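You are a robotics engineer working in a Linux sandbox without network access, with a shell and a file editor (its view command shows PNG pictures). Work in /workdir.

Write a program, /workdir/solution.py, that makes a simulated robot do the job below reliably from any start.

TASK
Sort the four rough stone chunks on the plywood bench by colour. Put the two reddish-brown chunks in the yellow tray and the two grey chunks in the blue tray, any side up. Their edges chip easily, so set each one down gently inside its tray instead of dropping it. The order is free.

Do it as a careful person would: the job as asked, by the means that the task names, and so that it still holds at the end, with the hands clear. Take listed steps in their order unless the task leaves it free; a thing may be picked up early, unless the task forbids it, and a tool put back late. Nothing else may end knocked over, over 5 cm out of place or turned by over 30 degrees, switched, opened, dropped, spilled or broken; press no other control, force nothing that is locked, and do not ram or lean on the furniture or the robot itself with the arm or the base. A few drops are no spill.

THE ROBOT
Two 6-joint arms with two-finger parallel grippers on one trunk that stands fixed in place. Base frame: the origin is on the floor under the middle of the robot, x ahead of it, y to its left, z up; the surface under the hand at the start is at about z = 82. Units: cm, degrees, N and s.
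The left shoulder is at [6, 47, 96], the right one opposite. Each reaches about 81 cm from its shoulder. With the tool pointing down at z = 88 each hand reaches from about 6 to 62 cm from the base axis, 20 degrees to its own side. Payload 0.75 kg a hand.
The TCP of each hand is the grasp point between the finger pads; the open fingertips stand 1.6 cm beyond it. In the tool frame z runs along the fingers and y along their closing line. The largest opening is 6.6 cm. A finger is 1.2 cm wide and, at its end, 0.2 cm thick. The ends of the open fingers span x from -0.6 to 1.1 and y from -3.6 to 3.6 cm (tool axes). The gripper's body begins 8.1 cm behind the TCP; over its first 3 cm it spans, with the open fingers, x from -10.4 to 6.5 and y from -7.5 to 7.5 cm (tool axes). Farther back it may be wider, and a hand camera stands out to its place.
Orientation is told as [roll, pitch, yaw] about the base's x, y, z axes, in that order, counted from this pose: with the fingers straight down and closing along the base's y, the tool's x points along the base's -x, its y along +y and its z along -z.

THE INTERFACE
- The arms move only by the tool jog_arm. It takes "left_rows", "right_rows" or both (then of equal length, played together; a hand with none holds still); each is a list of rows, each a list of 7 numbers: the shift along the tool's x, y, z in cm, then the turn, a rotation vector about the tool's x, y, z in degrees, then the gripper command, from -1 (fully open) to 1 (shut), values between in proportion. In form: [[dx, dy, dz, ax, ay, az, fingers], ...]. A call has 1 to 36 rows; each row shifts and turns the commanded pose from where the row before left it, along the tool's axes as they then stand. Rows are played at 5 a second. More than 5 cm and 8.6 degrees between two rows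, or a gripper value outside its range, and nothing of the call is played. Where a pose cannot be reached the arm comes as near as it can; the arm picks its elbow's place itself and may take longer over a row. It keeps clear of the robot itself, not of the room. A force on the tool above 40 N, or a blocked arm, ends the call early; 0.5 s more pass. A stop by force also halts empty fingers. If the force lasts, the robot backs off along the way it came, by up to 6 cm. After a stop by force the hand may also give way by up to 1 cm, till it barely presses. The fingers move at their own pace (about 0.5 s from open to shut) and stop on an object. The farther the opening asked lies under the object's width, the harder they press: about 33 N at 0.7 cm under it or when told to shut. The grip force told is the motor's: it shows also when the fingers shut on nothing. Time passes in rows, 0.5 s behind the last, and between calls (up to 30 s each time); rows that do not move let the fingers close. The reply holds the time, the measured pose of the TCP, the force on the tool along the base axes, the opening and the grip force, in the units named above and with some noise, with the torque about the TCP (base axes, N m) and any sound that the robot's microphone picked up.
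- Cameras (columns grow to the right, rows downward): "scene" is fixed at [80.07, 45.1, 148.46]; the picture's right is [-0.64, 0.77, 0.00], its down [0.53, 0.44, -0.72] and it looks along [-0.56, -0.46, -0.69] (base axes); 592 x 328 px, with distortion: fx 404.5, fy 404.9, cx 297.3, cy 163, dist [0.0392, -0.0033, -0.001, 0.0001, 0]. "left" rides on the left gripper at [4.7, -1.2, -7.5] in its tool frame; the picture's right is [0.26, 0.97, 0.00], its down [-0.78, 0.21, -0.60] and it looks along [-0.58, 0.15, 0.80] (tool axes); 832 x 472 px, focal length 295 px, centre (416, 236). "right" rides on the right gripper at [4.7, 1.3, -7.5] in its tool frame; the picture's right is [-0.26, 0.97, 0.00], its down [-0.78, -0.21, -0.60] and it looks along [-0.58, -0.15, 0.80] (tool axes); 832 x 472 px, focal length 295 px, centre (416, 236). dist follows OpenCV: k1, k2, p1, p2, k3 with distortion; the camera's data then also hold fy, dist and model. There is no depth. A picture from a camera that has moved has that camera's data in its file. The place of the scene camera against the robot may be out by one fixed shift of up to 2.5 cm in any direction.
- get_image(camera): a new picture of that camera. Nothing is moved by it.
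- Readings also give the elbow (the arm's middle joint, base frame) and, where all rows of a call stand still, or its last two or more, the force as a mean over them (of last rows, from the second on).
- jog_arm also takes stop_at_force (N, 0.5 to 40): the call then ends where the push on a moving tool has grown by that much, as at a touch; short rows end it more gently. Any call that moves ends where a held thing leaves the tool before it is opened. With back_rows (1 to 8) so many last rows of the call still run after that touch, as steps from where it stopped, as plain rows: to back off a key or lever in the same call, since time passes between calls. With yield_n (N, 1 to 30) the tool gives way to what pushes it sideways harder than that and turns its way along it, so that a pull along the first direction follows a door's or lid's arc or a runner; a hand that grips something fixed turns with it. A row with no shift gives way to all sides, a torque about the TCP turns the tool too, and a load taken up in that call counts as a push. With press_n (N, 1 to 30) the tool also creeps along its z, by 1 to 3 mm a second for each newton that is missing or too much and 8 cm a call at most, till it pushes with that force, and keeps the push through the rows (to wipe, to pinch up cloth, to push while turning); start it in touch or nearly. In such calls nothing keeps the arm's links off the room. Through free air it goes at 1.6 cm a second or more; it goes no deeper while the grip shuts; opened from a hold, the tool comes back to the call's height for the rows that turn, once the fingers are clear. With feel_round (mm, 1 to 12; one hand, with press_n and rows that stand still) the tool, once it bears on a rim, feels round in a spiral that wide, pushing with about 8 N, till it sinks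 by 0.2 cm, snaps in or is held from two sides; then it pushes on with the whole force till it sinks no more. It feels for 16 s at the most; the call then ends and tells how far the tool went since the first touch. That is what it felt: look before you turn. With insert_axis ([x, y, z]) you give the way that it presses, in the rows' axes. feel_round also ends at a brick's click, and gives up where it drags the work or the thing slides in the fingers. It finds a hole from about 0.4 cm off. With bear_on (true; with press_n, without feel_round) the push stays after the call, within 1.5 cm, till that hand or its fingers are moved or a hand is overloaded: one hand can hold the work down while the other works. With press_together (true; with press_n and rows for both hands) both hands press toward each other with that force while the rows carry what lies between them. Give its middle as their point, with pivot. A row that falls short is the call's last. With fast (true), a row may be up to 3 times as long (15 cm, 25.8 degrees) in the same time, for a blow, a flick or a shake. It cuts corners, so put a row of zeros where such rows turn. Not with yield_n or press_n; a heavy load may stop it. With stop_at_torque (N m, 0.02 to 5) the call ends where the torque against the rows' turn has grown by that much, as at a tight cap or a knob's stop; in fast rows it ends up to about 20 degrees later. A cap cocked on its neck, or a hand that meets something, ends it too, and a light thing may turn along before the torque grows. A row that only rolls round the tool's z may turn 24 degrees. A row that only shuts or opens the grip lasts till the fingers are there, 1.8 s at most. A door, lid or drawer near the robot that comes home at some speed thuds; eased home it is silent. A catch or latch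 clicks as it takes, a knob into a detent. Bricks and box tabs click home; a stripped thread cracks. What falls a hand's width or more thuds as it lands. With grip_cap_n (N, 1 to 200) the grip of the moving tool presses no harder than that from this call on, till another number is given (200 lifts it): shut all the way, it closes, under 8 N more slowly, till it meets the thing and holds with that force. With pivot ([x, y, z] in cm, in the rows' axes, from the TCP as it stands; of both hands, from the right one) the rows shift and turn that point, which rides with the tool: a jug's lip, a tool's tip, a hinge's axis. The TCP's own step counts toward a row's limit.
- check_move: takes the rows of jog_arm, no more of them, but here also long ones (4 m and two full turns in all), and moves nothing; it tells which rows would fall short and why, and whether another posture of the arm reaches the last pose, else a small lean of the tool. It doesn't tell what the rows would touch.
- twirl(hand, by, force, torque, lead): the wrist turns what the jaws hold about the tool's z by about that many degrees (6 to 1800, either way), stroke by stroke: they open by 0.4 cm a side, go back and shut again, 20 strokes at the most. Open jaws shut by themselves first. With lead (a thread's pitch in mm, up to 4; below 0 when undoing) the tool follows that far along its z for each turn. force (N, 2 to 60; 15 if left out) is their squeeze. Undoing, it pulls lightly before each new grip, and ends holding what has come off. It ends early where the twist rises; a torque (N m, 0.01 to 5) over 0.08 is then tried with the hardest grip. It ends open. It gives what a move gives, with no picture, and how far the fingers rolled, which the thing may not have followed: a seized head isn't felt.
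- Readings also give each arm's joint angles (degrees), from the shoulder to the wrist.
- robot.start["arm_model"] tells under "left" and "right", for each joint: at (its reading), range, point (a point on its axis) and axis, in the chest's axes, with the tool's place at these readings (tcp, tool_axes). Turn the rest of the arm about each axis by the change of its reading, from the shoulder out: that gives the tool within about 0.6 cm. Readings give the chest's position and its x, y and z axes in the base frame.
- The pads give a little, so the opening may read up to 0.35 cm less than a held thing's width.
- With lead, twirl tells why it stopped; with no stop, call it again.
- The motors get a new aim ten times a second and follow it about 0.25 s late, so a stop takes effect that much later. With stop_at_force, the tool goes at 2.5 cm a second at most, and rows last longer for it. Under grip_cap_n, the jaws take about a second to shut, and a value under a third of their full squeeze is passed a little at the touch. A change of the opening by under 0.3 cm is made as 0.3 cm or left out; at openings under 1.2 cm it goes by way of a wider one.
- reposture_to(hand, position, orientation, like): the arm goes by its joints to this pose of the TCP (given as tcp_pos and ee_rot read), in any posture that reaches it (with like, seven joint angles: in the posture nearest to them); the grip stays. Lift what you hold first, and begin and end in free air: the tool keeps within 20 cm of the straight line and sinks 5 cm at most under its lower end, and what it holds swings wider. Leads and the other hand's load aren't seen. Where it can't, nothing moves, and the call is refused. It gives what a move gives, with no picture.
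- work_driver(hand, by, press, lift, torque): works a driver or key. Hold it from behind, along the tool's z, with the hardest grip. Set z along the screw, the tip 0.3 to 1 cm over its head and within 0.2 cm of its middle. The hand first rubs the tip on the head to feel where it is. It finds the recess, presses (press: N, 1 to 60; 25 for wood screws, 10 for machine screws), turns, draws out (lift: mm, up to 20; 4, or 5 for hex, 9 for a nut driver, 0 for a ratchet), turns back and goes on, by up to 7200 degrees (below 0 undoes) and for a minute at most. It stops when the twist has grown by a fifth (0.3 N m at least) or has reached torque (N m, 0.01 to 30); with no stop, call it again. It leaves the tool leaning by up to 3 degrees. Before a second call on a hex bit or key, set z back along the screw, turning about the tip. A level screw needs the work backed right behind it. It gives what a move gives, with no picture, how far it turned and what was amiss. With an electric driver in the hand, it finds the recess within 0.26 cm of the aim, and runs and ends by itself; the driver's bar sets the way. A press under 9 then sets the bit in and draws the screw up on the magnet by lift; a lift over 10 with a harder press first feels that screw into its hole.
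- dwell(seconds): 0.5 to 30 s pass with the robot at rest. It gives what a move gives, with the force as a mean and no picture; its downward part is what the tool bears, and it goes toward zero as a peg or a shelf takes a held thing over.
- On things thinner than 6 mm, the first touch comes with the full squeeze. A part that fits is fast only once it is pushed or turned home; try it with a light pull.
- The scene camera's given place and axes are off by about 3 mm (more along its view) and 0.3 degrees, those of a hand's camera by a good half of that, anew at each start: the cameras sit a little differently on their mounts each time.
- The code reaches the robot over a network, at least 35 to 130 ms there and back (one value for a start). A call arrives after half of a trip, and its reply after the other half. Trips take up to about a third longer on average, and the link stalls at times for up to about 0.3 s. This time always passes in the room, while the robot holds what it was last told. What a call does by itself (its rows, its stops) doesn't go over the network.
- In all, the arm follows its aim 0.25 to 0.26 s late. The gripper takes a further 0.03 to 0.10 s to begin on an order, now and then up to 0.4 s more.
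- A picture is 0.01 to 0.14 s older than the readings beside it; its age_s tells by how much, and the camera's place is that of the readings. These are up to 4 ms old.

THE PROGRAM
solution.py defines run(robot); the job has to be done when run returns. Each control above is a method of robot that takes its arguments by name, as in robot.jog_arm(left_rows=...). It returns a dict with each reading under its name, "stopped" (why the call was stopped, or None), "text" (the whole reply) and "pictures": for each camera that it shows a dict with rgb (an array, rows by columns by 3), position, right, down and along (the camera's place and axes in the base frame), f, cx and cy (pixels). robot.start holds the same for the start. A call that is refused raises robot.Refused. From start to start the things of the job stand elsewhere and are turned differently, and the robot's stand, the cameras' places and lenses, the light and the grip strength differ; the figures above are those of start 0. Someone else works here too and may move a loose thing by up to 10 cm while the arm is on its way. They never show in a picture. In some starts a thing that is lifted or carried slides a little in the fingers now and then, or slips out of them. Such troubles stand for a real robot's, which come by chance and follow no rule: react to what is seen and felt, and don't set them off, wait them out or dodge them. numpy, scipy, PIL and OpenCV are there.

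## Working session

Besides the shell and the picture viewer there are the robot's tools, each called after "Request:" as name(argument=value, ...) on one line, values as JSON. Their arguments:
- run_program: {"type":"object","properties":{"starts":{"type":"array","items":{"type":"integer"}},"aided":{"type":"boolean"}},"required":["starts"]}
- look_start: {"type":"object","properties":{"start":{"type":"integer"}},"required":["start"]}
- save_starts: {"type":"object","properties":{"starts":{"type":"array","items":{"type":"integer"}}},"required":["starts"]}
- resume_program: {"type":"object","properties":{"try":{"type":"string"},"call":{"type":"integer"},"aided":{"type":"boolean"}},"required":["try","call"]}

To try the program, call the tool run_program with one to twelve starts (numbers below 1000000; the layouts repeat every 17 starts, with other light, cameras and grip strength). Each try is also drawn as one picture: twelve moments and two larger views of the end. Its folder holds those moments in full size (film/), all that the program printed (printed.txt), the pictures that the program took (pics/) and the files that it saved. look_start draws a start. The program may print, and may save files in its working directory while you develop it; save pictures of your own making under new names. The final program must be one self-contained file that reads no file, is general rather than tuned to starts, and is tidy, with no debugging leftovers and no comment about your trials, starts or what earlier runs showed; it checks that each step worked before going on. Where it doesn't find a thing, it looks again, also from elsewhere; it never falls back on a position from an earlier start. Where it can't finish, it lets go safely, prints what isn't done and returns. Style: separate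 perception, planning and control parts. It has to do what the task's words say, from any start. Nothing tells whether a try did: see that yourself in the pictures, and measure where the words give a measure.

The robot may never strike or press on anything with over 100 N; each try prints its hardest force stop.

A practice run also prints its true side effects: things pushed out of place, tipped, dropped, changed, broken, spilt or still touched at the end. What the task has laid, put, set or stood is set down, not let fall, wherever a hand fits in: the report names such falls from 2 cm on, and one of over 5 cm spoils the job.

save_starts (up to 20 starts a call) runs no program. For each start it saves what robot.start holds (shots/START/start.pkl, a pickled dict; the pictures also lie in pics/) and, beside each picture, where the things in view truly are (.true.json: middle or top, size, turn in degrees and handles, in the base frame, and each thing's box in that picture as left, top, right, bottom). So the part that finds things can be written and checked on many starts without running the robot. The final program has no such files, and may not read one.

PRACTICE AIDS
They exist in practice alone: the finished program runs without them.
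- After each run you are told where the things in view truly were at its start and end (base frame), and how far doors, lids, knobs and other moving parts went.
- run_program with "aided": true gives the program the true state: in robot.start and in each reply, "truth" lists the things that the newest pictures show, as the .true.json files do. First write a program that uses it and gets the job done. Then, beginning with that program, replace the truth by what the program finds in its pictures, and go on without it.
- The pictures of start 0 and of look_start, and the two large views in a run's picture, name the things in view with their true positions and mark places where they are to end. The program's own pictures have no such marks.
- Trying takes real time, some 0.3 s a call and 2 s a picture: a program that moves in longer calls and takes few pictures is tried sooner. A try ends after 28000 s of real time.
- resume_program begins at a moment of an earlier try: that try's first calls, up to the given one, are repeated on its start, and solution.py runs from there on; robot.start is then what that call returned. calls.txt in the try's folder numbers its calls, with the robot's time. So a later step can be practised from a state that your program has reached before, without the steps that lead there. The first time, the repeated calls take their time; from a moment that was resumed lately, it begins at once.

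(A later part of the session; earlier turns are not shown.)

```bash
cd /workdir && sed -n 1,420p solution.py
```

```text
"""Sort the stone chunks by colour: reddish-brown to the yellow tray, grey to the blue tray.

Perception  finds chunks, trays and clutter in the scene and hand pictures.
Planning    chooses the arm, the grasp and the place where a chunk is set down.
Control     moves the arms, feels for touch and checks every step.

Lengths are in cm, angles in degrees, places in the base frame unless told otherwise.
"""
import itertools
from contextlib import suppress
from dataclasses import dataclass, replace
from functools import partial

import cv2
import numpy as np
from scipy.optimize import least_squares
from scipy.spatial.transform import Rotation

TRAY_FOR = {"red": "yellow", "grey": "blue"}
CHUNKS_PER_TRAY = 2

BENCH_Z = 82.0
WORK_AREA = ((24.0, 66.0), (-58.0, 58.0))      # x and y ranges that are searched
CHUNK_HEIGHT = 3.1
CHUNK_Z = BENCH_Z + CHUNK_HEIGHT / 2
TRAY_SIZE = np.array([15.0, 11.0, 4.0])
TRAY_WALL = 0.4                                # also the thickness of its floor
RIM_Z = BENCH_Z + TRAY_SIZE[2]

MAX_GAP = 6.6
PAD = np.array([0.2, 0.0, 0.0])                # middle of the pads, tool frame
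# Cuts through a finger from its tip up: tool z, x from, x to, and inner and outer
# face measured outward from half the gap.
FINGER = np.array([[1.6, -0.25, 0.85, 0.0, 0.2],
                   [-0.4, -1.0, 1.4, 0.15, 1.25],
                   [-2.7, -1.9, 2.0, 0.35, 2.4],
                   [-3.9, -2.3, 2.6, 0.45, 2.6],
                   [-5.2, -2.4, 2.6, 0.55, 2.7],
                   [-8.1, -1.9, 1.9, 0.8, 2.7]])
# The underside of the gripper's body, tool frame.
BODY = np.array([[x, y, -8.1] for x, y in ((6.5, 4), (3, 7.5), (-4, 7.5), (-10.4, 4),
                                           (-10.4, -4), (-4, -7.5), (3, -7.5), (6.5, -4))])


# ========================================================================= geometry

def turn(axes, degrees):
    return Rotation.from_euler(axes, degrees, degrees=True).as_matrix()


def flat_turn(degrees):
    cos, sin = direction(degrees)
    return np.array([[cos, -sin], [sin, cos]])


def lean(angles):
    """The rotation by a rotation vector in degrees; its z may be left out."""
    return Rotation.from_rotvec(np.append(angles, 0.0)[:3], degrees=True).as_matrix()


def direction(degrees):
    return np.array([np.cos(np.radians(degrees)), np.sin(np.radians(degrees))])


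def distance(a, b):
    return np.linalg.norm(a - b, axis=-1)


def at_height(points, z):
    return np.concatenate([points, np.full(np.shape(points)[:-1] + (1,), z)], axis=-1)


def nearest_half_turn(angle, wanted):
    """The angle, give or take half turns, that is nearest to the wanted one."""
    return wanted + (angle - wanted + 90) % 180 - 90


def in_work_area(point):
    return all(low < value < high for value, (low, high) in zip(point, WORK_AREA))


def grid(xs, ys):
    return np.array(list(itertools.product(xs, ys)), float)


def bench_grid(spacing):
    return grid(*(np.arange(low, high, spacing) for low, high in WORK_AREA))


def convex_hull(points):
    return points[cv2.convexHull(points.astype(np.float32), returnPoints=False)[:, 0]]


def polygon_area(polygon):
    return cv2.contourArea(polygon.astype(np.float32))


def polygon_centre(polygon):
    moments = cv2.moments(polygon.astype(np.float32))
    return np.array([moments["m10"], moments["m01"]]) / moments["m00"]


def along_polygon(corners, spacing):
    """Points no farther than spacing apart round a closed polygon."""
    return np.vstack([np.linspace(a, b, int(distance(a, b) / spacing) + 1, endpoint=False)
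                      for a, b in zip(corners, np.roll(corners, -1, axis=0))])


def distance_outside(polygon, points):
    """Signed distance of points from a convex polygon; below zero inside."""
    edges = np.roll(polygon, -1, axis=0) - polygon
    normals = edges[:, ::-1] * [1, -1] / np.linalg.norm(edges, axis=1, keepdims=True).clip(1e-9)
    normals *= np.sign(np.sum((polygon - polygon.mean(axis=0)) * normals, axis=1, keepdims=True))
    return np.max(points @ normals.T - np.sum(polygon * normals, axis=1), axis=-1)


def finger_corners(gap, side):
    """Corners of one finger's cuts in the tool frame, [cut, corner, xyz]; side is +1 or -1."""
    return np.array([[[x, side * (gap / 2 + y), z] for x, y in
                      ((x0, inner), (x1, inner), (x1, outer), (x0, outer))]
                     for z, x0, x1, inner, outer in FINGER])


# ======================================================================= perception

# Per colour of stone, relative to the plywood: the ranges of log(red / green) and of
# log(blue / green), and how much the former and the log brightness may vary over one chunk.
STONE_LOOKS = {"red": ((0.13, 0.42), (-0.3, 0.3), 0.12, 0.47),
               "grey": ((-0.31, -0.1), (0.14, 0.52), 0.04, 0.36)}


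@dataclass(eq=False)
class Chunk:
    colour: str
    centre: np.ndarray       # x, y
    shape: np.ndarray        # convex outline seen from above, about the centre
    pixel: np.ndarray        # the centre in the picture
    whole: bool              # not cut off by a finger or by the picture's edge
    in_tray: bool            # a tray's colour shows round it
    score: float             # how like a chunk's its outline is

    @property
    def outline(self):
        return self.centre + self.shape


@dataclass
class Tray:
    colour: str
    centre: np.ndarray       # x, y
    yaw: float               # heading from its near end to its far end

    def corners(self):
        signs = np.array([[1, 1], [-1, 1], [-1, -1], [1, -1]])
        return self.centre + signs * TRAY_SIZE[:2] / 2 @ flat_turn(self.yaw).T

    def depth_inside(self, points):
        """How far points lie inside the outer wall; below zero outside."""
        return np.min(TRAY_SIZE[:2] / 2 - np.abs((points - self.centre) @ flat_turn(self.yaw)), axis=-1)

    def holds(self, chunk):
        return self.depth_inside(chunk.centre) > 1.5

    def carries(self, chunk, to):
        """The chunk as it lies once this tray has got to another place."""
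        rotation = flat_turn(nearest_half_turn(to.yaw - self.yaw, 0))
        return replace(chunk, centre=to.centre + rotation @ (chunk.centre - self.centre),
                       shape=chunk.shape @ rotation.T)


class Camera:
    """Where a picture was taken from, and its lens."""

    def __init__(self, position, axes, lens):
        self.position, self.axes, self.lens = position, axes, lens

    @classmethod
    def of(cls, picture):
        axes = np.array([picture[key] for key in ("right", "down", "along")], float).T
        matrix = np.array([[picture["f"], 0, picture["cx"] - 0.5],
                           [0, picture.get("fy", picture["f"]), picture["cy"] - 0.5], [0, 0, 1]])
        distortion = np.array(picture.get("dist", np.zeros(5)), float)
        return cls(np.array(picture["position"], float), axes, (matrix, distortion))

    def pixel_size(self, points):
        """The width of a pixel at these points."""
        return (points - self.position) @ self.axes[:, 2] / self.lens[0][0, 0]

    def project(self, points):
        matrix, (k1, k2, *_) = self.lens
        local = (points - self.position) @ self.axes
        flat = local[..., :2] / np.maximum(local[..., 2:], 0.2)
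        r2 = np.minimum(np.sum(flat ** 2, axis=-1, keepdims=True), 2.0)
        return flat * (1 + k1 * r2 + k2 * r2 ** 2) * np.diag(matrix)[:2] + matrix[:2, 2]

    def on_plane(self, pixels, z):
        """The x, y where the sight lines through these pixels meet the height z."""
        flat = cv2.undistortPoints(np.asarray(pixels, float).reshape(-1, 1, 2), *self.lens)[:, 0]
        rays = np.c_[flat, np.ones(len(flat))] @ self.axes.T
        reach = (z - self.position[2]) / np.minimum(rays[:, 2:], -0.02)
        return (self.position[:2] + reach * rays[:, :2]).reshape(np.shape(pixels))


def log_colour(rgb, blur):
    """Per pixel: log of red over green, log of blue over green, log of green."""
    red, green, blue = cv2.split(np.log(cv2.GaussianBlur(rgb.astype(np.float32), (0, 0), blur) + 4))
    return cv2.merge([red - green, blue - green, green])


def sample(image, pixels):
    """The image's values at the pixels; those outside it count as on its edge."""
    column, row = np.moveaxis(np.round(pixels).astype(int), -1, 0)
    return image[row.clip(0, image.shape[0] - 1), column.clip(0, image.shape[1] - 1)]


def disc(radius):
    return cv2.getStructuringElement(cv2.MORPH_ELLIPSE, (2 * radius + 1, 2 * radius + 1))


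def grown(mask, radius):
    return cv2.dilate(mask.astype(np.uint8), disc(radius)) > 0


def without_specks(mask, radius):
    return cv2.morphologyEx(mask.astype(np.uint8), cv2.MORPH_OPEN, disc(radius)) > 0


def outer_contours(mask):
    contours, _ = cv2.findContours(mask.astype(np.uint8), cv2.RETR_CCOMP, cv2.CHAIN_APPROX_NONE)
    return [c[:, 0] for c in contours if cv2.contourArea(c, oriented=True) < -15]


def pushed_out(contour, pixels):
    outward = contour - contour.mean(axis=0)
    return contour + pixels * outward / np.linalg.norm(outward, axis=1, keepdims=True).clip(1)


def cut_at_waist(contour):
    """The two halves of an outline that is pinched in, as that of two touching chunks is."""
    depth = -distance_outside(convex_hull(contour).astype(float), contour)
    first = np.argmax(depth)
    contour, depth = np.roll(contour, -first, axis=0), np.roll(depth, -first)
    others = np.arange(len(contour) // 4, 3 * len(contour) // 4)
    second = others[np.argmin(distance(contour[others], contour[0]) - depth[others])]
    return contour[:second], contour[second:]


def wood_tint(picture):
    """The plywood's colour in this camera: the commonest warm tint on the bench."""
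    points = bench_grid(0.5)
    pixels = Camera.of(picture).project(at_height(points[points[:, 0] > 36], BENCH_Z))
    pixels = pixels[np.all((pixels > 0) & (pixels < picture["rgb"].shape[1::-1]), axis=1)]
    colours = sample(log_colour(picture["rgb"], 1.5), pixels)
    colours = colours[colours[:, 2] > np.percentile(colours[:, 2], 90) - 0.7, :2]
    colours = colours[(colours[:, 0] > 0.1) & (colours[:, 1] < -0.05) & (colours[:, 1] > -0.9)]
    tint = np.median(colours, axis=0)
    for _ in range(3):
        tint = np.median(colours[distance(colours, tint) < 0.2], axis=0)
    return tint


class View:
    """One picture, with its colours told relative to the plywood's."""

    def __init__(self, picture, tint, hand=None):
        """hand, for a camera that rides on one: its TCP, axes, gap and whether it holds a chunk."""
        self.read_camera = Camera.of(picture)
        self.pivot = hand[0] if hand else self.read_camera.position
        self.grain = 2 if hand else 1
        colour = log_colour(picture["rgb"], 0.7 * self.grain)
        self.red, self.blue = colour[..., 0] - tint[0], colour[..., 1] - tint[1]
        self.light = colour[..., 2] - np.percentile(colour[..., 2], 85)
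        self.woody = (np.abs(self.red + 0.4 * self.blue) < 0.09) & (np.abs(self.blue) < 0.3) & (self.light > -2.0)
        self.hidden = self._hand_mask(*hand) if hand else np.zeros(self.red.shape, bool)
        self.unsure = grown(self.hidden, 4)
        self.unsure[:3] = self.unsure[-3:] = self.unsure[:, :3] = self.unsure[:, -3:] = True
        self.trays = {colour: self._tray_mask(colour) for colour in TRAY_FOR.values()}

    def camera(self, skew=(0.0, 0.0), shift=0.0):
        """The camera, if the hand truly is turned by skew and moved by shift from its readings."""
        read, rotation = self.read_camera, lean(skew)
        return Camera(self.pivot + rotation @ (read.position - self.pivot) + shift, rotation @ read.axes, read.lens)

    def _silhouette(self, solids):
        mask = np.zeros(self.red.shape, np.uint8)
        for points in solids:
            cv2.fillConvexPoly(mask, convex_hull(self.read_camera.project(points)).astype(np.int32), 1)
        return mask

    def _hand_mask(self, tcp, axes, gap, holding):
        cuts = [tcp + finger_corners(gap, side) @ axes.T for side in (1, -1)]
        fingers = self._silhouette(np.vstack(pair) for finger in cuts for pair in zip(finger, finger[1:]))
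        mask = (cv2.erode(fingers, disc(8)) > 0) | (grown(fingers, 14) & (self.light < -1.3))
        if holding:
            ring = direction(np.arange(0, 360, 30)).T * [3.4, 3.0]
            load = np.vstack([at_height(ring, 0.3), at_height(0.8 * ring, -1.3)])
            mask |= self._silhouette([tcp + (PAD + load) @ axes.T]) > 0
        return mask

    def _tray_mask(self, colour):
        if colour == "yellow":
            limit = np.interp(self.light, [-2.0, -1.5, -0.5], [-0.48, -0.55, -0.19])    # shade deepens the wood's tint
            yellow = (self.blue + 0.5 * self.red < limit) & (self.red > -0.4) & (self.light > -2.2)
            return without_specks(yellow & ~self.hidden, self.grain)
        bluish = (self.blue - self.red > 0.36) & (self.red < -0.07) & (self.blue + self.red > -0.05) & ~self.hidden
        core = without_specks(bluish & (self.red < -0.26) & (self.blue > 0.46), self.grain)
        blurred_edge = grown(core, 2 * self.grain)
        shaded_wall = grown(core, 8) & (self.light < -1.25)
        return without_specks(bluish & (blurred_edge | shaded_wall), self.grain)

    def clutter_distance(self, but=None):
        """Per pixel, the distance in pixels to anything but bare wood and the chunk `but`."""
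        clutter = ~self.woody & ~self.unsure
        if but:
            solid = np.vstack([at_height(but.outline, CHUNK_Z + dz) for dz in (-0.8, 0.8)])
            clutter &= ~grown(self._silhouette([solid]), 5)
        return cv2.distanceTransform((~without_specks(clutter, 3)).astype(np.uint8), cv2.DIST_L2, 3).clip(0, 1e3)

    def _likeness(self, colour):
        """A map that is near zero on wood and trays, and about 0.25 on a chunk of this colour."""
        if colour == "red":
            likeness = self.red + 0.4 * np.minimum(self.blue, 0.15) - np.maximum(self.blue - 0.35, 0)
        else:
            likeness = 0.35 * self.blue - 0.7 * self.red
            likeness -= 3 * np.maximum(-0.29 - self.red, 0) + 3 * np.maximum(self.red + 0.03, 0) * (likeness > 0)
            likeness -= 0.5 * np.maximum(-1.5 - self.light, 0)
        return np.where(self.hidden, 0, np.clip(likeness, -0.1, 0.45)).astype(np.float32)

    def chunks(self, camera=None, known=None):
        """The sharp-edged, convex, evenly tinted patches of a chunk's size and colour.

        Where a chunk is known to lie, less is asked of its looks.
        """
        camera = camera or self.read_camera
        found = []
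        for colour in TRAY_FOR:
            likeness = self._likeness(colour)
            for level in np.arange(0.06, 0.3, 0.025):
                for contour in outer_contours(without_specks(likeness > level, self.grain)):
                    area = polygon_area(camera.on_plane(contour, CHUNK_Z))
                    parts = [contour] if 6 < area < 45 else []
                    parts += cut_at_waist(contour) if 24 < area < 60 else []
                    found += [self._as_chunk(colour, part, likeness, camera, known) for part in parts]
        kept = []
        for chunk in sorted(filter(None, found), key=lambda c: -c.score):
            if all(distance(chunk.centre, other.centre) > 2.8 for other in kept):
                kept.append(chunk)
        return kept

    def _as_chunk(self, colour, contour, likeness, camera, known):
        hull = convex_hull(contour)
        if polygon_area(hull) < 15:
            return None
        outline = camera.on_plane(hull, CHUNK_Z)
        centre = polygon_centre(outline)
        # An oblique view stretches the outline along the line of sight.
        sight = (centre - camera.position[:2]) / (camera.position[2] - CHUNK_Z)
        excess = (1 - 1 / np.sqrt(1 + 0.4 * sight @ sight)) / (sight @ sight + 1e-9)
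        shape = (outline - centre) @ (np.eye(2) - excess * np.outer(sight, sight))
        short, long = sorted(cv2.minAreaRect(shape.astype(np.float32))[1])
        solidity = polygon_area(contour) / polygon_area(hull)
        right_size = 7.5 < polygon_area(shape) < 25 and short > 2.5 and long < 7
        if not (in_work_area(centre) and right_size and solidity > 0.85):
            return None

        middle = polygon_centre(hull)
        body = np.vstack([middle + k * (contour - middle) for k in (0.2, 0.45, 0.7)])
        ring = middle + 1.4 * (contour - middle)
        ring = ring[~sample(self.unsure, ring)]
        on_wood = sample(self.woody, ring)
        in_tray = sample(self.trays["yellow"], ring) | sample(self.trays["blue"], ring)
        expected = known and known.colour == colour and distance(centre, known.centre) < 2.5
        stands_free = np.sum(on_wood | in_tray) >= 0.55 * len(ring)
        like_stone = stands_free and self._is_rough(colour, body, ring[on_wood])
        if not (self._has_tint(colour, body) and (expected or like_stone)):
            return None

        inner, outer = (sample(likeness, pushed_out(contour, step * self.grain)) for step in (-1.5, 1.5))
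        sharpness = np.mean(np.clip(inner - outer, -0.1, 0.2)) * solidity ** 4
        if sharpness < (0.03 if expected else 0.05) * self.grain:
            return None
        return Chunk(colour, centre, shape, camera.project(at_height(centre, CHUNK_Z)),
                     whole=sample(self.unsure, contour).mean() < 0.04, in_tray=in_tray.sum() > 0.6 * len(ring),
                     score=sharpness * np.exp(-((long - 4.7) / 3) ** 2 - ((short - 4.0) / 2) ** 2))

    def _has_tint(self, colour, body):
        red, blue = sample(self.red, body), sample(self.blue, body)
        reds, blues, spread, _ = STONE_LOOKS[colour]
        return reds[0] < np.median(red) < reds[1] and blues[0] < np.median(blue) < blues[1] and red.std() < spread

    def _is_rough(self, colour, body, wood):
        """Whether the pixels of body are faceted and matt, as stone is, and hardly brighter than the wood."""
        light = sample(self.light, body)
        limit = np.percentile(sample(self.light, wood), 75) + 0.08 if len(wood) > len(body) / 5 else np.inf
        return 0.022 < light.std() < STONE_LOOKS[colour][3] and np.median(light) < limit


def triangulate(sightings):
    """From (view, chunk) pairs taken at two heights: the hand's skew and the chunk's true centre.

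    Only the right skew makes the sight lines meet on the bench. None if no likely skew does.
    """
    def centres(skew):
        return [view.camera(skew).on_plane(chunk.pixel, CHUNK_Z) for view, chunk in sightings]

    skew = least_squares(lambda skew: np.r_[np.subtract(*centres(skew)) / 0.15, skew / 4], np.zeros(2)).x
    return (skew, centres(skew)[-1]) if np.linalg.norm(skew) < 11 else None



@dataclass
class TrayFit:
    tray: Tray
    skew: np.ndarray         # how the hand truly is turned from its readings
    camera: Camera           # of the last view, corrected for that
    doubt: float             # how loosely the pictures fix the tray's place


def tray_border(view, colour, near):
    """Pixels on the silhouette of the tray-coloured patch that stands on wood, and its middle."""
```

```bash
cd /workdir && sed -n 420,830p solution.py
```

```text
    """Pixels on the silhouette of the tray-coloured patch that stands on wood, and its middle."""
    patches = []
    for contour in outer_contours(view.trays[colour]):
        outline = convex_hull(view.read_camera.on_plane(contour, RIM_Z - 1))
        if polygon_area(outline) > 3:
            middle = polygon_centre(outline)
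            if in_work_area(middle) and (near is None or distance(middle, near) < 19):
                around = pushed_out(along_polygon(convex_hull(contour), 2), 5 * view.grain)
                on_wood = np.sum(sample(view.woody, around)) / max(np.sum(~sample(view.unsure, around)), 1)
                patches.append((min(polygon_area(outline), 150) * min(on_wood, 0.7), middle, contour))
    if not patches:
        return None
    weight, middle, _ = max(patches, key=lambda patch: patch[0])
    border = np.vstack([contour for _, other, contour in patches if distance(other, middle) < 14])
    border = border[distance_outside(convex_hull(border).astype(float), border) > -2.0 * view.grain]
    border = border[~sample(view.unsure, border) & (sample(view.light, pushed_out(border, 3 * view.grain)) > -2.0)]
    return (border[::len(border) // 200 + 1], middle) if weight > 12 and len(border) > 30 else None


def box_misfit(tray, camera, border):
    """How far, in pixels, the border lies outside the silhouette of the tray."""
    nadir, above = camera.position[:2], camera.position[2] - RIM_Z
    foot = nadir + (tray.corners() - nadir) * above / (above + TRAY_SIZE[2])
    points = camera.on_plane(border, RIM_Z)
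    outside = distance_outside(convex_hull(np.vstack([tray.corners(), foot])), points)
    return outside / camera.pixel_size(at_height(points, RIM_Z))


def fit_tray(views, colour, expected=None):
    """Fit the tray's box to its silhouettes, together with the real skew and height of the hand.

    None if the tray is not seen, or if the views do not all show a box of its size in one place.
    """
    seen = [tray_border(view, colour, expected and expected.centre) for view in views]
    if not all(seen):
        return None
    skew_doubt = 3.5 if views[0].hidden.any() else 0.4

    # The unknowns v: the tray's x, y and yaw, the hand's skew (3) and error in height, and for
    # each view but the last a small sideways shift.
    def cameras(v):
        shifts = np.r_[v[7:], 0, 0].reshape(-1, 2)
        return [view.camera(v[3:6], np.r_[shift, v[6]]) for view, shift in zip(views, shifts)]

    def misfits(v):
        return [box_misfit(Tray(colour, v[:2], v[2]), camera, border) for camera, (border, _) in zip(cameras(v), seen)]

    def residuals(v, guess):
        robust = [np.sign(off) * np.sqrt(np.log1p((off / 1.5) ** 2) * 60 / len(off)) for off in misfits(v)]
        turned = nearest_half_turn(v[2] - guess[2], 0)
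        return np.r_[np.concatenate(robust), (v[:2] - guess[:2]) / 6, turned / 30,
                     v[3:6] / skew_doubt, v[6] / 0.6, v[7:] / 0.12]

    places = [(seen[0][1], yaw) for yaw in range(0, 180, 30)]
    places += [(seen[0][1], expected.yaw), (expected.centre, expected.yaw)] if expected else []
    starts = [np.r_[centre, yaw, np.zeros(2 + 2 * len(views))] for centre, yaw in places]
    scale = np.r_[1, 1, 6, 3, 3, 3, np.ones(2 * len(views) - 1)]
    best = min((least_squares(residuals, start, args=(starts[-1] if expected else start,),
                              x_scale=scale, max_nfev=40, ftol=1e-4) for start in starts), key=lambda fit: fit.cost)
    if min(np.mean(np.abs(off) < 3) for off in misfits(best.x)) < 0.55:
        return None
    tray = Tray(colour, best.x[:2], nearest_half_turn(best.x[2], expected.yaw if expected else 0))
    spread = np.linalg.inv(best.jac.T @ best.jac)[:2, :2]
    return TrayFit(tray, best.x[3:6], cameras(best.x)[-1], np.sqrt(np.linalg.eigvalsh(spread)[-1]))


# ========================================================================= planning

FINGERS_DOWN = np.diag([-1.0, 1.0, -1.0])
MAX_TRAY_PITCH = 24.0        # a hand that leans more does not fit into a tray
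MAX_PITCH = 45.0
MAX_SWING = 150.0            # how far the wrist may turn from the arm's own heading
RELEASE_OPENING = 1.1


@dataclass(frozen=True)
class Pose:
    position: np.ndarray     # of the TCP
    yaw: float               # the heading in which the hand's camera looks
    tilt: np.ndarray         # rotation vector about the base's x and y, from fingers down

    @classmethod
    def of(cls, position, yaw, pitch=0.0, roll=0.0):
        """Pitch leans the fingers forward along the heading; roll raises one above the other."""
        return cls(np.array(position, float), yaw, flat_turn(yaw) @ [roll, -pitch])

    @property
    def axes(self):
        return lean(self.tilt) @ turn("z", self.yaw) @ FINGERS_DOWN

    def shifted(self, shift):
        return replace(self, position=self.position + shift)

    def raised_to(self, z):
        return replace(self, position=at_height(self.position[:2], z))

    def towards(self, other, share):
        return Pose(*(a + share * (b - a) for a, b in zip(vars(self).values(), vars(other).values())))

    def hand_points(self, gap):
        """Points on the fingers and under the body of a hand in this pose."""
        heights = np.arange(FINGER[0, 0], FINGER[-1, 0], -0.8)
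        points = [along_polygon(BODY * [k, k, 1], 1.5) for k in (1.0, 0.7)]
        for side in (1, -1):
            corners = finger_corners(gap, side).reshape(len(FINGER), -1)
            cuts = np.array([np.interp(-heights, -FINGER[:, 0], column) for column in corners.T]).T
            points += [along_polygon(cut.reshape(4, 3), 1.5) for cut in cuts]
        return self.position + np.vstack(points) @ self.axes.T


class Reach:
    """What one arm can reach: its wrist has to stay in a sphere round its shoulder."""

    def __init__(self, model, chest):
        shoulder, elbow, wrist = (chest + model["point"][joint] for joint in (1, 3, 5))
        self.shoulder = shoulder
        self.radius = distance(shoulder, elbow) + distance(elbow, wrist) - 1.4
        self.hand_length = distance(wrist, chest + model["tcp"])

    def heading(self, point):
        return np.degrees(np.arctan2(*(point[:2] - self.shoulder[:2])[::-1]))

    def covers(self, pose):
        return distance(pose.position - self.hand_length * pose.axes[:, 2], self.shoulder) <= self.radius

    def leaned(self, pose, degrees):
        """The pose with the fingers leaning that much more away from the shoulder."""
        return replace(pose, tilt=pose.tilt + degrees * direction(self.heading(pose.position) - 90))

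    def lean_needed(self, pose):
        return next((degrees for degrees in range(60) if self.covers(self.leaned(pose, degrees))), 60)

    def fitted(self, pose):
        return self.leaned(pose, self.lean_needed(pose))

    def pitch_needed(self, point):
        """For a grasp on the bench at this x, y."""
        return self.lean_needed(Pose.of(at_height(point, CHUNK_Z), 0.0))


def viewpoint(reach, eye, pose, height, slope):
    """The pose, backed off to this height so that its position is seen between the fingers.

    The line of sight starts at eye (tool frame) and runs forward by slope for each cm down.
    """
    target = pose.position
    for _ in range(30):
        offset, sight = pose.axes @ (eye * [1, 0, 1]), pose.axes @ [-slope, 0, 1]
        pose = replace(pose, position=target - offset - sight * (target[2] - offset[2] - height) / sight[2])
        if reach.covers(pose):
            break
        pose = reach.leaned(pose, 2)
    return pose


def clearance(points, origin, trays, chunks):
    """For each point, the distance to the nearest tray wall or chunk; below zero beyond it, seen from origin."""
    flat, z = points[..., :2], points[..., 2]
    room = np.full(z.shape, 9.0)
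    for tray in trays:
        depth = tray.depth_inside(flat)
        to_wall = depth - TRAY_WALL if tray.depth_inside(origin) > 0 else -depth
        over = z - RIM_Z + 0.6
        room = np.minimum(room, np.where(over > 0, np.hypot(np.maximum(to_wall, 0), over), to_wall) - 0.1)
    for chunk in chunks:
        over = np.maximum(z - BENCH_Z - CHUNK_HEIGHT, 0)
        room = np.minimum(room, np.maximum(distance_outside(chunk.outline, flat), over - 0.5))
    return room


def crowding(room, weights=1.0):
    """A cost that grows as points get nearer than a safe margin to something."""
    closeness = weights * np.clip(1 - room / 1.3, 0, 2.5)
    return 3 * closeness.max() + 30 * closeness.mean()


def seen_crowding(points, view, clutter):
    """As crowding, for whatever the picture shows; low things are likelier than tall ones."""
    camera = view.camera()
    pixels = camera.project(points)
    room = np.where(sample(view.unsure, pixels), 1.2, sample(clutter, pixels) * camera.pixel_size(points))
    return crowding(room, np.interp(points[:, 2] - BENCH_Z, [2.0, 4.5, 7.0, 12.0], [1.0, 0.5, 0.2, 0.0]))


@dataclass
class Grasp:
    yaw: float
    pitch: float
    roll: float
    width: float             # of the chunk between the pads
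    opening: float
    shape: np.ndarray        # the chunk's outline with x along the hand's heading

    def pose(self, centre, yaw=None, floor=BENCH_Z):
        """The hand's pose round the chunk, its fingertips on the floor."""
        pose = Pose.of(at_height(centre, floor + CHUNK_HEIGHT / 2), self.yaw if yaw is None else yaw,
                       self.pitch, self.roll)
        axes = pose.axes
        pose = pose.shifted(-axes @ PAD)
        tips = pose.position + np.vstack([finger_corners(self.opening, side)[0] for side in (1, -1)]) @ axes.T
        return pose.shifted(axes[:, 2] * (floor - tips[:, 2].min()) / axes[2, 2])


def jaw_fit(shape):
    """For jaws that close along y: the outline's width there, and how slanted it meets them."""
    edge = along_polygon(shape, 0.1)
    back, front = (edge[np.abs(edge[:, 0] - x) < 0.3, 1] for x in (-0.7, 0.7))
    width = max(back.max(), front.max()) - min(back.min(), front.min())
    return width, (abs(back.max() - front.max()) + abs(back.min() - front.min())) / 1.4


def plan_grasp(reach, chunk, max_pitch, view, failed_yaws, trays, others):
    """The grasp with the best mix of narrow, square, upright, clear and untried; None if out of reach."""
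    clutter = None if any(tray.holds(chunk) for tray in trays) else view.clutter_distance(but=chunk)
    leans = sorted(itertools.product(np.arange(0, max_pitch + 1, 3), (0, -4, 4, -8, 8)),
                   key=lambda option: option[0] + 3 * abs(option[1]))
    options = []
    for swing in range(-120, 121, 6):
        yaw = reach.heading(chunk.centre) + swing
        centre = at_height(chunk.centre, CHUNK_Z + 0.5)
        pitch, roll = next((option for option in leans if reach.covers(Pose.of(centre, yaw, *option))), (None, None))
        if pitch is None:
            continue
        shape = chunk.shape @ flat_turn(yaw)
        width, slant = jaw_fit(shape)
        for spare in (2.3, 1.6, 1.1):
            grasp = Grasp(yaw, pitch, roll, width, min(width + spare, MAX_GAP), shape)
            points = grasp.pose(chunk.centre).hand_points(grasp.opening)
            cost = width + 1.5 * slant + (pitch + 3 * abs(roll)) / 12 + abs(swing) / 250
            cost += 1.2 * (2.3 - (grasp.opening - width)) + crowding(clearance(points, chunk.centre, trays, others))
            cost += 1.5 * sum(abs(nearest_half_turn(yaw - failed, 0)) < 20 for failed in failed_yaws)
            cost += 0 if clutter is None else seen_crowding(points, view, clutter)
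            options.append((cost, grasp))
    return min(options, key=lambda option: option[0])[1] if options else None


def plan_set_down(reach, tray, grasp, gap, others, last):
    """The place and heading in the tray with the most room; None if there is too little.

    Unless it is the last chunk for this tray, the tray's near end is left free.
    """
    along = np.arange(-4.4 if last or others else 3.2, 4.5, 0.2)
    spots = tray.centre + grid(along, np.arange(-2, 2.1, 0.25)) @ flat_turn(tray.yaw).T
    best = (-0.2, None)
    for swing in range(-90, 91, 10):
        if abs(tray.yaw + swing - reach.heading(tray.centre)) > MAX_SWING:
            continue
        pose = grasp.pose(np.zeros(2), tray.yaw + swing, BENCH_Z + TRAY_WALL)
        hand = pose.hand_points(gap + RELEASE_OPENING / 2)
        load = at_height(along_polygon(grasp.shape, 0.6) @ flat_turn(pose.yaw).T, CHUNK_Z)
        points = np.vstack([load, hand[hand[:, 2] < RIM_Z + 1]]) + at_height(spots, 0)[:, None]
        room = clearance(points, tray.centre, [tray], others)
        merit = -np.log(np.exp(-6 * room).sum(axis=1)) / 6 + 0.4         # a soft minimum of the room
        spot = spots[np.argmax(merit)]
        merit = merit.max() - abs(swing) / 300 - reach.lean_needed(pose.shifted(at_height(spot, 0))) / 25
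        if merit > best[0]:
            best = (merit, (spot, pose.yaw))
    return best[1]


def plan_stopover(carrier, owner, chunk, grasp, trays, others, bench, view=None):
    """A free place on the bench that one arm can bring the chunk to and the other take it from."""
    clutter = view and view.clutter_distance(but=chunk)
    ring = direction(np.arange(0, 360, 20)).T
    patch = np.vstack([at_height(radius * ring, CHUNK_Z) for radius in (1, 2.5, 4, 5.5)])
    options = []
    for spot in bench_grid(1.5):
        if distance_outside(bench, spot) > 0 or distance(spot, chunk.centre) > 35:
            continue
        pitch = owner.pitch_needed(spot)
        if pitch > MAX_TRAY_PITCH - 8 or any(tray.depth_inside(spot) > -3 for tray in trays):
            continue
        yaw = grasp.yaw + carrier.heading(spot) - carrier.heading(chunk.centre)
        pose = grasp.pose(spot, yaw)
        points = np.vstack([patch + at_height(spot, 0), pose.hand_points(grasp.opening)])
        cost = pitch / 14 + carrier.lean_needed(pose) / 5 + distance(spot, chunk.centre) / 40
        cost += max(distance_outside(bench, spot) + 3, 0) / 4
        cost += crowding(clearance(points, spot, trays, others))
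        cost += seen_crowding(points, view, clutter) if view else 0
        options.append((cost, (spot, yaw)))
    return min(options, key=lambda option: option[0])[1] if options else None


# ========================================================================== control

TRAVEL_Z = 93.5              # hand and load pass over everything near the chunks
OVER_RIM_Z = 91.0
DOWN = np.array([0.0, 0.0, -1.0])
GRIP_FORCE = 30
MIN_BORNE_LAG = 0.6          # a hand that rests on something stays this far above its command
MAX_FREE_LAG = 1.9           # in free air it is never so far above it
MAX_STEPS = 120
MAX_FAILURES = 4             # at one place on the bench


class Trouble(Exception):
    """A step did not work as planned."""


class Arm:
    """One arm with its gripper and camera."""

    def __init__(self, robot, side):
        self.robot, self.side, self.reading = robot, side, robot.start
        self.partner = None                      # the other arm
        self.reach = Reach(robot.start["arm_model"][side], np.array(robot.start["chest position"]))
        picture = robot.start["pictures"][side]
        self.tint = wood_tint(picture)
        self.aim = self.measured                 # the commanded pose
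        self.opening = MAX_GAP                   # the commanded gap
        self.eye = (np.array(picture["position"]) - self.aim.position) @ self.aim.axes

    @property
    def measured(self):
        position = np.array(self.reading[f"{self.side}_tcp_pos"])
        rotation = turn("xyz", self.reading[f"{self.side}_ee_rot"])
        yaw = np.degrees(np.arctan2(rotation[1, 0] - rotation[0, 1], rotation[0, 0] + rotation[1, 1]))
        heading = self.reach.heading(position)
        tilt = Rotation.from_matrix(rotation @ turn("z", -yaw)).as_rotvec(degrees=True)[:2]
        return Pose(position, heading + (yaw - heading + 180) % 360 - 180, tilt)

    @property
    def height(self):
        return self.reading[f"{self.side}_tcp_pos"][2]

    @property
    def gap(self):
        return self.reading[f"{self.side}_finger_gap"]

    @property
    def holding(self):
        return self.opening == 0 and self.gap > 1.8

    def look(self):
        picture = self.robot.get_image(camera=self.side)["pictures"][self.side]
        pose = self.measured
        return View(picture, self.tint, (pose.position, pose.axes, self.gap, self.holding))

    def look_at(self, target, yaw, height, slope):
        self.travel(viewpoint(self.reach, self.eye, Pose.of(target, yaw), height, slope))
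        return self.look()

    def _jog(self, poses, **options):
        """Go through the poses, one row each; returns why the call was stopped, if it was."""
        held, rows = self.holding, []
        for before, after in zip([self.aim] + poses, poses):
            twist = Rotation.from_matrix(before.axes.T @ after.axes).as_rotvec(degrees=True)
            row = np.r_[(after.position - before.position) @ before.axes, twist, 1 - 2 * self.opening / MAX_GAP]
            rows.append(row.tolist())
        try:
            self.reading = self.robot.jog_arm(**{f"{self.side}_rows": rows}, **options)
        except self.robot.Refused as refusal:
            raise Trouble(f"a move of the {self.side} arm was refused: {refusal}") from refusal
        self.aim, self.partner.reading = poses[-1], self.reading
        if self.reading["stopped"]:              # a stop leaves both arms commanded where they are
            self.aim, self.partner.aim = self.measured, self.partner.measured
        if held and not self.holding:
            raise Trouble("the chunk slipped out of the fingers")
        return self.reading["stopped"]

    def move(self, pose, step=3.0):
        """Go straight to the pose, leaning the hand as far as it takes to reach it."""
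        start, pose = self.aim, self.reach.fitted(pose)
        turning = abs(pose.yaw - start.yaw) + distance(pose.tilt, start.tilt)
        count = int(max(distance(pose.position, start.position) / step, turning / 8)) + 1
        path = [start.towards(pose, k / count) for k in range(1, count + 1)] + [pose]
        for first in range(0, len(path), 36):
            stopped = self._jog(path[first:first + 36])
            if stopped:
                raise Trouble(f"the {self.side} arm was stopped: {stopped}")

    def rise(self, height=TRAVEL_Z):
        if self.aim.position[2] < height - 0.6:
            self.move(self.aim.raised_to(height), step=2.0)

    def travel(self, pose):
        self.rise()
        if not self.holding:
            self.opening = MAX_GAP
        self.move(pose)

    def park(self):
        position = self.reach.shoulder * [1, 0.9, 1] + [24, 0, 10]
        if distance(self.aim.position, position) > 1:
            self.travel(Pose.of(position, 0.0))

    def set_gap(self, opening):
        self.opening = float(np.clip(opening, 0, MAX_GAP))
        self._jog([self.aim] * 2, grip_cap_n=GRIP_FORCE)

    def feel_down(self, pose, way, lowest):
        """Step along the way toward the pose till something bears the hand, or down to lowest.

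        Friction in the joints drowns a light touch in the force readings, so a touch is told by
        the hand ceasing to follow. Returns whether there was one.
        """
        def on_way(z):
            return pose.shifted(way * (z - pose.position[2]) / way[2])

        pose = replace(pose, tilt=self.reach.fitted(on_way(self.aim.position[2])).tilt)
        pose = self.reach.fitted(pose)
        self.move(on_way(self.aim.position[2]), step=1.5)
        following, stalls = False, 0
        while self.height > lowest:
            before = self.height
            step = np.clip((before - pose.position[2] - 0.5) / 2, 0.25, 0.25 if stalls else 1.0)
            stopped = self._jog([on_way(self.aim.position[2] - step)])
            share, lag = (before - self.height) / step, self.height - self.aim.position[2]
            following = following or share > 0.6
            stalls = stalls + 1 if following and share < 0.35 else 0
            if stopped or lag > (MIN_BORNE_LAG if stalls >= 2 else MAX_FREE_LAG):
```

```bash
cd /workdir && sed -n 830,1223p solution.py
```

```text
            if stopped or lag > (MIN_BORNE_LAG if stalls >= 2 else MAX_FREE_LAG):
                self._jog([self.aim.shifted(-0.6 * way)])
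                return True
        return False

    def let_go(self):
        """Open just enough to leave the chunk where it lies, and draw the fingers off it."""
        self.set_gap(self.gap + RELEASE_OPENING)
        self.rise()


class World:
    """What is known of the trays and the chunks."""

    def __init__(self):
        self.trays = {}                          # by the colour of the chunks that belong in them
        self.lost = set(TRAY_FOR)                # trays that have to be searched for
        self.located = set()                     # trays that a hand has seen from near
        self.checked = set()                     # trays looked into since the last grasp
        self.settled = {colour: [] for colour in TRAY_FOR}       # chunks set down in their tray
        self.loose = []                          # all other chunks
        self.on_bench = []                       # points known to lie over the bench
        self.mirages = []                        # places where a close look found no chunk
        self.failures = []                       # place and heading of each grasp that failed

    def missing(self, colour):
        return CHUNKS_PER_TRAY - len(self.settled[colour])

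    def done(self):
        return all(colour in self.checked and self.missing(colour) <= 0 for colour in TRAY_FOR)

    def chunks(self):
        return self.loose + [chunk for chunks in self.settled.values() for chunk in chunks]

    def obstacles(self, chunk):
        """The trays, and the chunks other than this one."""
        others = [other for other in self.chunks() if distance(other.centre, chunk.centre) > 3]
        return list(self.trays.values()), others

    def failed_yaws(self, chunk):
        return [yaw for place, yaw in self.failures if distance(chunk.centre, place) < 4]

    def is_settled(self, chunk):
        return any(distance(chunk.centre, other.centre) < 3.2 for other in self.settled[chunk.colour])

    def in_a_tray(self, chunk):
        return any(tray.holds(chunk) for tray in self.trays.values())

    def forget(self, chunk, radius=4.5):
        self.loose = [other for other in self.loose
                      if other.colour != chunk.colour or distance(other.centre, chunk.centre) > radius]

    def remember(self, chunks):
        for chunk in chunks:
            self.forget(chunk)
        self.loose += [chunk for chunk in chunks if not self.is_settled(chunk)]

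    def remember_tray(self, colour, tray):
        if colour in self.trays:
            self.settled[colour] = [self.trays[colour].carries(chunk, tray) for chunk in self.settled[colour]]
        self.trays[colour] = tray
        self.lost.discard(colour)

    def doubt_tray(self, colour):
        self.located.discard(colour)
        self.checked.discard(colour)


class Sorter:
    """Looks for trays and chunks and moves the chunks one by one."""

    def __init__(self, robot):
        self.robot, self.world = robot, World()
        self.arms = left, right = Arm(robot, "left"), Arm(robot, "right")
        left.partner, right.partner = right, left
        self.scene_tint = wood_tint(robot.start["pictures"]["scene"])

    def arm_at(self, point):
        return min(self.arms, key=lambda arm: distance(arm.reach.shoulder[:2], point))

    def use(self, arm):
        """Get every other arm out of the way."""
        for other in self.arms:
            if other is not arm:
                other.park()
        return arm

    # ---- looking

    def scene_view(self):
        return View(self.robot.get_image(camera="scene")["pictures"]["scene"], self.scene_tint)

    def survey(self):
        """Take rough places of trays and chunks from the scene camera."""
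        world = self.world
        self.use(None)
        view = self.scene_view()
        chunks = [chunk for chunk in view.chunks() if all(distance(chunk.centre, p) > 3 for p in world.mirages)]
        for colour in TRAY_FOR:
            fit = fit_tray([view], TRAY_FOR[colour])
            if fit:
                chunks = [chunk for chunk in chunks if fit.tray.depth_inside(chunk.centre) < 0]
                if colour in world.lost or distance(fit.tray.centre, world.trays[colour].centre) > 5:
                    world.remember_tray(colour, fit.tray)
                    world.doubt_tray(colour)
        for colour in TRAY_FOR:
            world.remember([chunk for chunk in chunks if chunk.colour == colour][:world.missing(colour)])

    def scan(self, point):
        """Look over one part of the bench with a hand."""
        world = self.world
        view = self.use(self.arm_at(point)).look_at(at_height(point, CHUNK_Z), 0.0, height=104, slope=0.35)
        for colour in list(world.lost):
            fit = fit_tray([view], TRAY_FOR[colour])
            if fit:
                world.remember_tray(colour, fit.tray)
        world.remember([chunk for chunk in view.chunks() if not chunk.in_tray and distance(chunk.centre, point) < 22])

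    def inspect_tray(self, colour):
        """Look into a tray with an empty hand: where it stands and what lies in it."""
        world = self.world
        for _ in range(3):
            tray = world.trays[colour]
            arm = self.use(self.arm_at(tray.centre))
            tray = replace(tray, yaw=nearest_half_turn(tray.yaw, arm.reach.heading(tray.centre)))
            view = arm.look_at(at_height(tray.centre, RIM_Z), tray.yaw, height=100, slope=0.42)
            fit = fit_tray([view], tray.colour, tray)
            if fit is None:
                world.lost.add(colour)
                world.doubt_tray(colour)
                raise Trouble(f"the {tray.colour} tray is not where it was")
            world.remember_tray(colour, fit.tray)
            if distance(fit.tray.centre, tray.centre) < 4 and abs(nearest_half_turn(fit.tray.yaw - tray.yaw, 0)) < 20:
                break
        chunks = [chunk for chunk in view.chunks(fit.camera) if fit.tray.depth_inside(chunk.centre) > -6]
        world.settled[colour] = [chunk for chunk in chunks
                                 if chunk.colour == colour and fit.tray.holds(chunk) and world.is_settled(chunk)]
        world.loose = [chunk for chunk in world.loose if not fit.tray.holds(chunk)]
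        world.remember(chunks)
        world.on_bench += list((fit.tray.corners() + 3 * fit.tray.centre) / 4)
        world.located.add(colour)
        world.checked.add(colour)

    def match(self, view, expected, radius, camera=None, sure=False):
        """The loose chunk of the expected one's colour that the view shows nearest to it."""
        world = self.world
        chunks = [chunk for chunk in view.chunks(camera, expected if sure else None)
                  if distance(chunk.centre, expected.centre) < 14]
        near = [chunk for chunk in chunks if chunk.colour == expected.colour and not world.is_settled(chunk)
                and distance(chunk.centre, expected.centre) < radius]
        found = min(near, key=lambda chunk: distance(chunk.centre, expected.centre), default=None)
        world.remember([chunk for chunk in chunks if chunk is found or chunk.whole and not chunk.in_tray])
        return found

    def find_chunk(self, arm, chunk):
        """Look at a chunk from above and behind, so that what stands round it shows too."""
        world = self.world
        for _ in range(3):
            expected = chunk
            heading = arm.reach.heading(chunk.centre)
            view = arm.look_at(at_height(chunk.centre, CHUNK_Z), heading, height=98, slope=0.42)
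            world.forget(expected, 0.1)
            chunk = self.match(view, expected, 12)
            if chunk and chunk.in_tray:
                colour = min(world.trays, key=lambda colour: distance(world.trays[colour].centre, chunk.centre))
                fit = fit_tray([view], TRAY_FOR[colour], world.trays[colour])
                if fit:
                    world.remember_tray(colour, fit.tray)
                    world.forget(chunk, 0.1)
                    chunk = self.match(view, expected, 12, fit.camera)
            if chunk is None:
                world.mirages.append(expected.centre)
                world.checked.clear()
                raise Trouble("no chunk lies where one was expected")
            if chunk.whole and distance(chunk.centre, expected.centre) < 4.5:
                break
        world.on_bench.append(chunk.centre)
        return view, chunk

    def find_tray(self, arm, colour, grasp):
        """With a chunk in the hand only the tray's near end shows: see it from two heights."""
        for _ in range(6):
            views = []
            for height, slope in ((96.5, 0.14), (OVER_RIM_Z, 0.1)):
                tray = self.world.trays[colour]
                end = at_height(tray.centre - TRAY_SIZE[0] / 2 * direction(tray.yaw), RIM_Z)
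                pose = viewpoint(arm.reach, arm.eye, Pose.of(end, tray.yaw, grasp.pitch, grasp.roll), height, slope)
                (arm.move if views else arm.travel)(pose)
                views.append(arm.look())
                fit = fit_tray(views, tray.colour, tray)
                if fit is None or fit.doubt > 2.5:
                    self.relocate_tray(arm, colour, fit)
                    break
                self.world.remember_tray(colour, fit.tray)
                if distance(fit.tray.centre, tray.centre) > 3:
                    break
            else:
                return views, fit
        raise Trouble(f"the {TRAY_FOR[colour]} tray was not found")

    def relocate_tray(self, arm, colour, fit):
        """The tray's end did not show: look again from higher up and with the scene camera."""
        tray = self.world.trays[colour]
        if fit is None:
            arm.rise(104)
            fit = fit_tray([arm.look()], tray.colour, tray) or fit_tray([self.scene_view()], tray.colour, tray)
        if fit:
            back = 4 * (fit.doubt > 2.5) * direction(fit.tray.yaw)
            self.world.remember_tray(colour, replace(fit.tray, centre=fit.tray.centre - back))

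    def find_stopover(self, arm, owner, chunk, grasp):
        """Choose a free place on the bench, look at it, and choose again by what is seen."""
        plan = partial(plan_stopover, arm.reach, owner.reach, chunk, grasp, *self.world.obstacles(chunk),
                       convex_hull(np.array(self.world.on_bench)))
        place = plan()
        if place is None:
            raise Trouble("no place on the bench lies within reach of both hands")
        return plan(arm.look_at(at_height(place[0], CHUNK_Z), arm.reach.heading(place[0]), height=102, slope=0.35))

    # ---- taking

    def line_up(self, arm, chunk, grasp, floor):
        """Close in on the chunk along the fingers' line; returns it, the grasping pose and the way."""
        sightings = []
        for above in (14.5, 7.2):
            attitude = Pose.of(at_height(chunk.centre, floor + CHUNK_HEIGHT / 2), grasp.yaw, grasp.pitch, grasp.roll)
            arm.move(viewpoint(arm.reach, PAD, attitude, floor + above, slope=0.0))
            view = arm.look()
            chunk = self.match(view, chunk, 3.0, sure=True)
            if chunk is None:
                raise Trouble("the chunk is no longer where it was")
            sightings.append((view, chunk))
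        found = triangulate(sightings)
        if found is None:
            raise Trouble("the chunk has moved between two looks")
        skew, centre = found
        pose = grasp.pose(centre, floor=floor)
        return replace(chunk, centre=centre), replace(pose, tilt=pose.tilt - skew), pose.axes[:, 2]

    def pick(self, arm, chunk, grasp):
        """Grasp the chunk; returns the TCP's height over the floor that it lies on."""
        floor = BENCH_Z + TRAY_WALL * self.world.in_a_tray(chunk)
        chunk, pose, way = self.line_up(arm, chunk, grasp, floor)
        self.world.checked.clear()
        arm.opening = grasp.opening
        arm.feel_down(pose, way, lowest=pose.position[2] + 0.45)
        if arm.height > pose.position[2] + 1.1:
            raise Trouble("a finger came down on something")
        if self.match(arm.look(), chunk, 1.6, sure=True) is None:
            raise Trouble("the chunk is not between the fingers")
        arm.set_gap(0)
        if not arm.holding or arm.gap < grasp.width - 1.5:
            arm.set_gap(grasp.opening)
            raise Trouble("the fingers did not close on the chunk")
        self.world.forget(chunk, 3.0)
        return arm.height - floor

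    # ---- setting down

    def lower(self, arm, pose):
        """Lower the held chunk until it rests, at about this pose."""
        if not arm.feel_down(pose, DOWN, lowest=pose.position[2] - 1.8):
            raise Trouble("nothing was felt where the chunk should come to rest")
        if arm.height > pose.position[2] + 1.6:
            raise Trouble("the chunk came down on something")

    def put_in_tray(self, arm, chunk, grasp, grip_height):
        world, colour = self.world, chunk.colour
        views, fit = self.find_tray(arm, colour, grasp)
        for _ in range(3):
            inside = [other for other in world.chunks() if fit.tray.depth_inside(other.centre) > 0]
            place = plan_set_down(arm.reach, fit.tray, grasp, arm.gap, inside, last=world.missing(colour) == 1)
            if place is None:
                world.loose, world.settled[colour] = world.loose + world.settled[colour], []
                raise Trouble("what lies in the tray leaves no room")
            pose = grasp.pose(*place)
            pose = replace(pose, tilt=pose.tilt - fit.skew[:2])
            if distance(pose.position[:2], arm.measured.position[:2]) < 1.5:
                break
            arm.move(pose.raised_to(OVER_RIM_Z))
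            views.append(arm.look())
            fit = fit_tray(views, fit.tray.colour, fit.tray)
            if fit is None:
                raise Trouble("the tray has moved")
            world.remember_tray(colour, fit.tray)
        self.lower(arm, pose.raised_to(BENCH_Z + TRAY_WALL + grip_height))
        fit = fit_tray([arm.look()], fit.tray.colour, fit.tray)
        if fit is None or fit.tray.depth_inside(place[0]) < 1.5:
            raise Trouble("the tray is not round the chunk")
        arm.let_go()
        world.settled[colour].append(replace(chunk, centre=place[0], shape=grasp.shape @ flat_turn(place[1]).T))

    def put_on_bench(self, arm, chunk, grasp, grip_height, spot, yaw):
        pose = grasp.pose(spot, yaw)
        arm.travel(pose.raised_to(TRAVEL_Z))
        arm.move(pose.raised_to(OVER_RIM_Z))
        self.lower(arm, pose.raised_to(BENCH_Z + grip_height))
        arm.let_go()

    @staticmethod
    def unload(arm, ways):
        """Try the ways of setting down in turn; if all fail, let go only where the chunk rests."""
        for put_down in ways:
            try:
                put_down()
            except Trouble as trouble:
                print(trouble)
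            if not arm.holding:
                return
        with suppress(Trouble):
            arm.feel_down(arm.aim.raised_to(CHUNK_Z), DOWN, lowest=BENCH_Z)
        arm.let_go()

    # ---- the job

    def owner(self, chunk):
        return self.arm_at(self.world.trays[chunk.colour].centre)

    def carrier(self, chunk):
        """The arm that is to take the chunk, and whether it can bring it right into the tray."""
        if self.owner(chunk).reach.pitch_needed(chunk.centre) <= MAX_TRAY_PITCH - 3:
            return self.owner(chunk), True
        return self.arm_at(chunk.centre), False

    def next_chunk(self):
        """The loose chunk that is easiest to bring to its tray."""
        world = self.world

        def effort(chunk):
            pitch = self.owner(chunk).reach.pitch_needed(chunk.centre)
            return len(world.failed_yaws(chunk)), not world.in_a_tray(chunk), pitch // 8, chunk.colour, pitch

        wanted = [chunk for chunk in world.loose if chunk.colour not in world.lost and world.missing(chunk.colour) > 0]
        return min((chunk for chunk in wanted if effort(chunk)[0] < MAX_FAILURES), key=effort, default=None)

    def move_chunk(self, chunk):
        """Bring a chunk into its tray or, if it lies too far for that, nearer to the tray's arm."""
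        world = self.world
        arm = self.use(self.carrier(chunk)[0])
        view, chunk = self.find_chunk(arm, chunk)
        carrier, direct = self.carrier(chunk)
        if carrier is not arm:
            return
        grasp = plan_grasp(arm.reach, chunk, MAX_TRAY_PITCH if direct else MAX_PITCH, view,
                           world.failed_yaws(chunk), *world.obstacles(chunk))
        world.failures.append((chunk.centre, grasp.yaw if grasp else 0.0))
        if grasp is None:
            raise Trouble("the chunk is out of reach")
        stopover = None if direct else self.find_stopover(arm, self.owner(chunk), chunk, grasp)
        load = arm, chunk, grasp, self.pick(arm, chunk, grasp)
        world.failures.pop()

        deliver = partial(self.put_in_tray, *load) if direct else partial(self.put_on_bench, *load, *stopover)
        spots = np.linspace(chunk.centre, np.mean(world.on_bench, axis=0), 4)
        put_back = [partial(self.put_on_bench, *load, spot, grasp.yaw) for spot in spots]
        self.unload(arm, [deliver, deliver] + put_back)
        world.remember([replace(chunk, centre=arm.measured.position[:2])])
        if direct:
            world.located.discard(chunk.colour)

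    def sort(self):
        """Check trays, move chunks and search for what is missing, till nothing is left to do."""
        world = self.world
        lookouts = grid((42, 54, 33), (8, -8, 24, -24, 42, -42))
        searches = [self.survey] + [partial(self.scan, point) for point in lookouts]
        untried = 2 * searches
        for _ in range(MAX_STEPS):
            chunk = self.next_chunk()
            due = sorted(set(TRAY_FOR) - world.lost - (world.located if chunk else world.checked))
            try:
                if due:
                    self.inspect_tray(min(due, key=lambda colour: colour in world.located))
                elif chunk:
                    self.move_chunk(chunk)
                    untried = 2 * searches
                elif untried and not world.done():
                    untried.pop(0)()
                else:
                    return
            except Trouble as trouble:
                print(trouble)


def run(robot):
    sorter = Sorter(robot)
    sorter.sort()
    try:
        sorter.use(None)
    except Trouble as trouble:
        print(trouble)
    for colour, tray in TRAY_FOR.items():
        count = len(sorter.world.settled[colour])
        outcome = "Done" if count >= CHUNKS_PER_TRAY and colour in sorter.world.checked else "Not done"
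        print(f"{outcome}: {count} of {CHUNKS_PER_TRAY} {colour} chunks are known to lie in the {tray} tray.")
```

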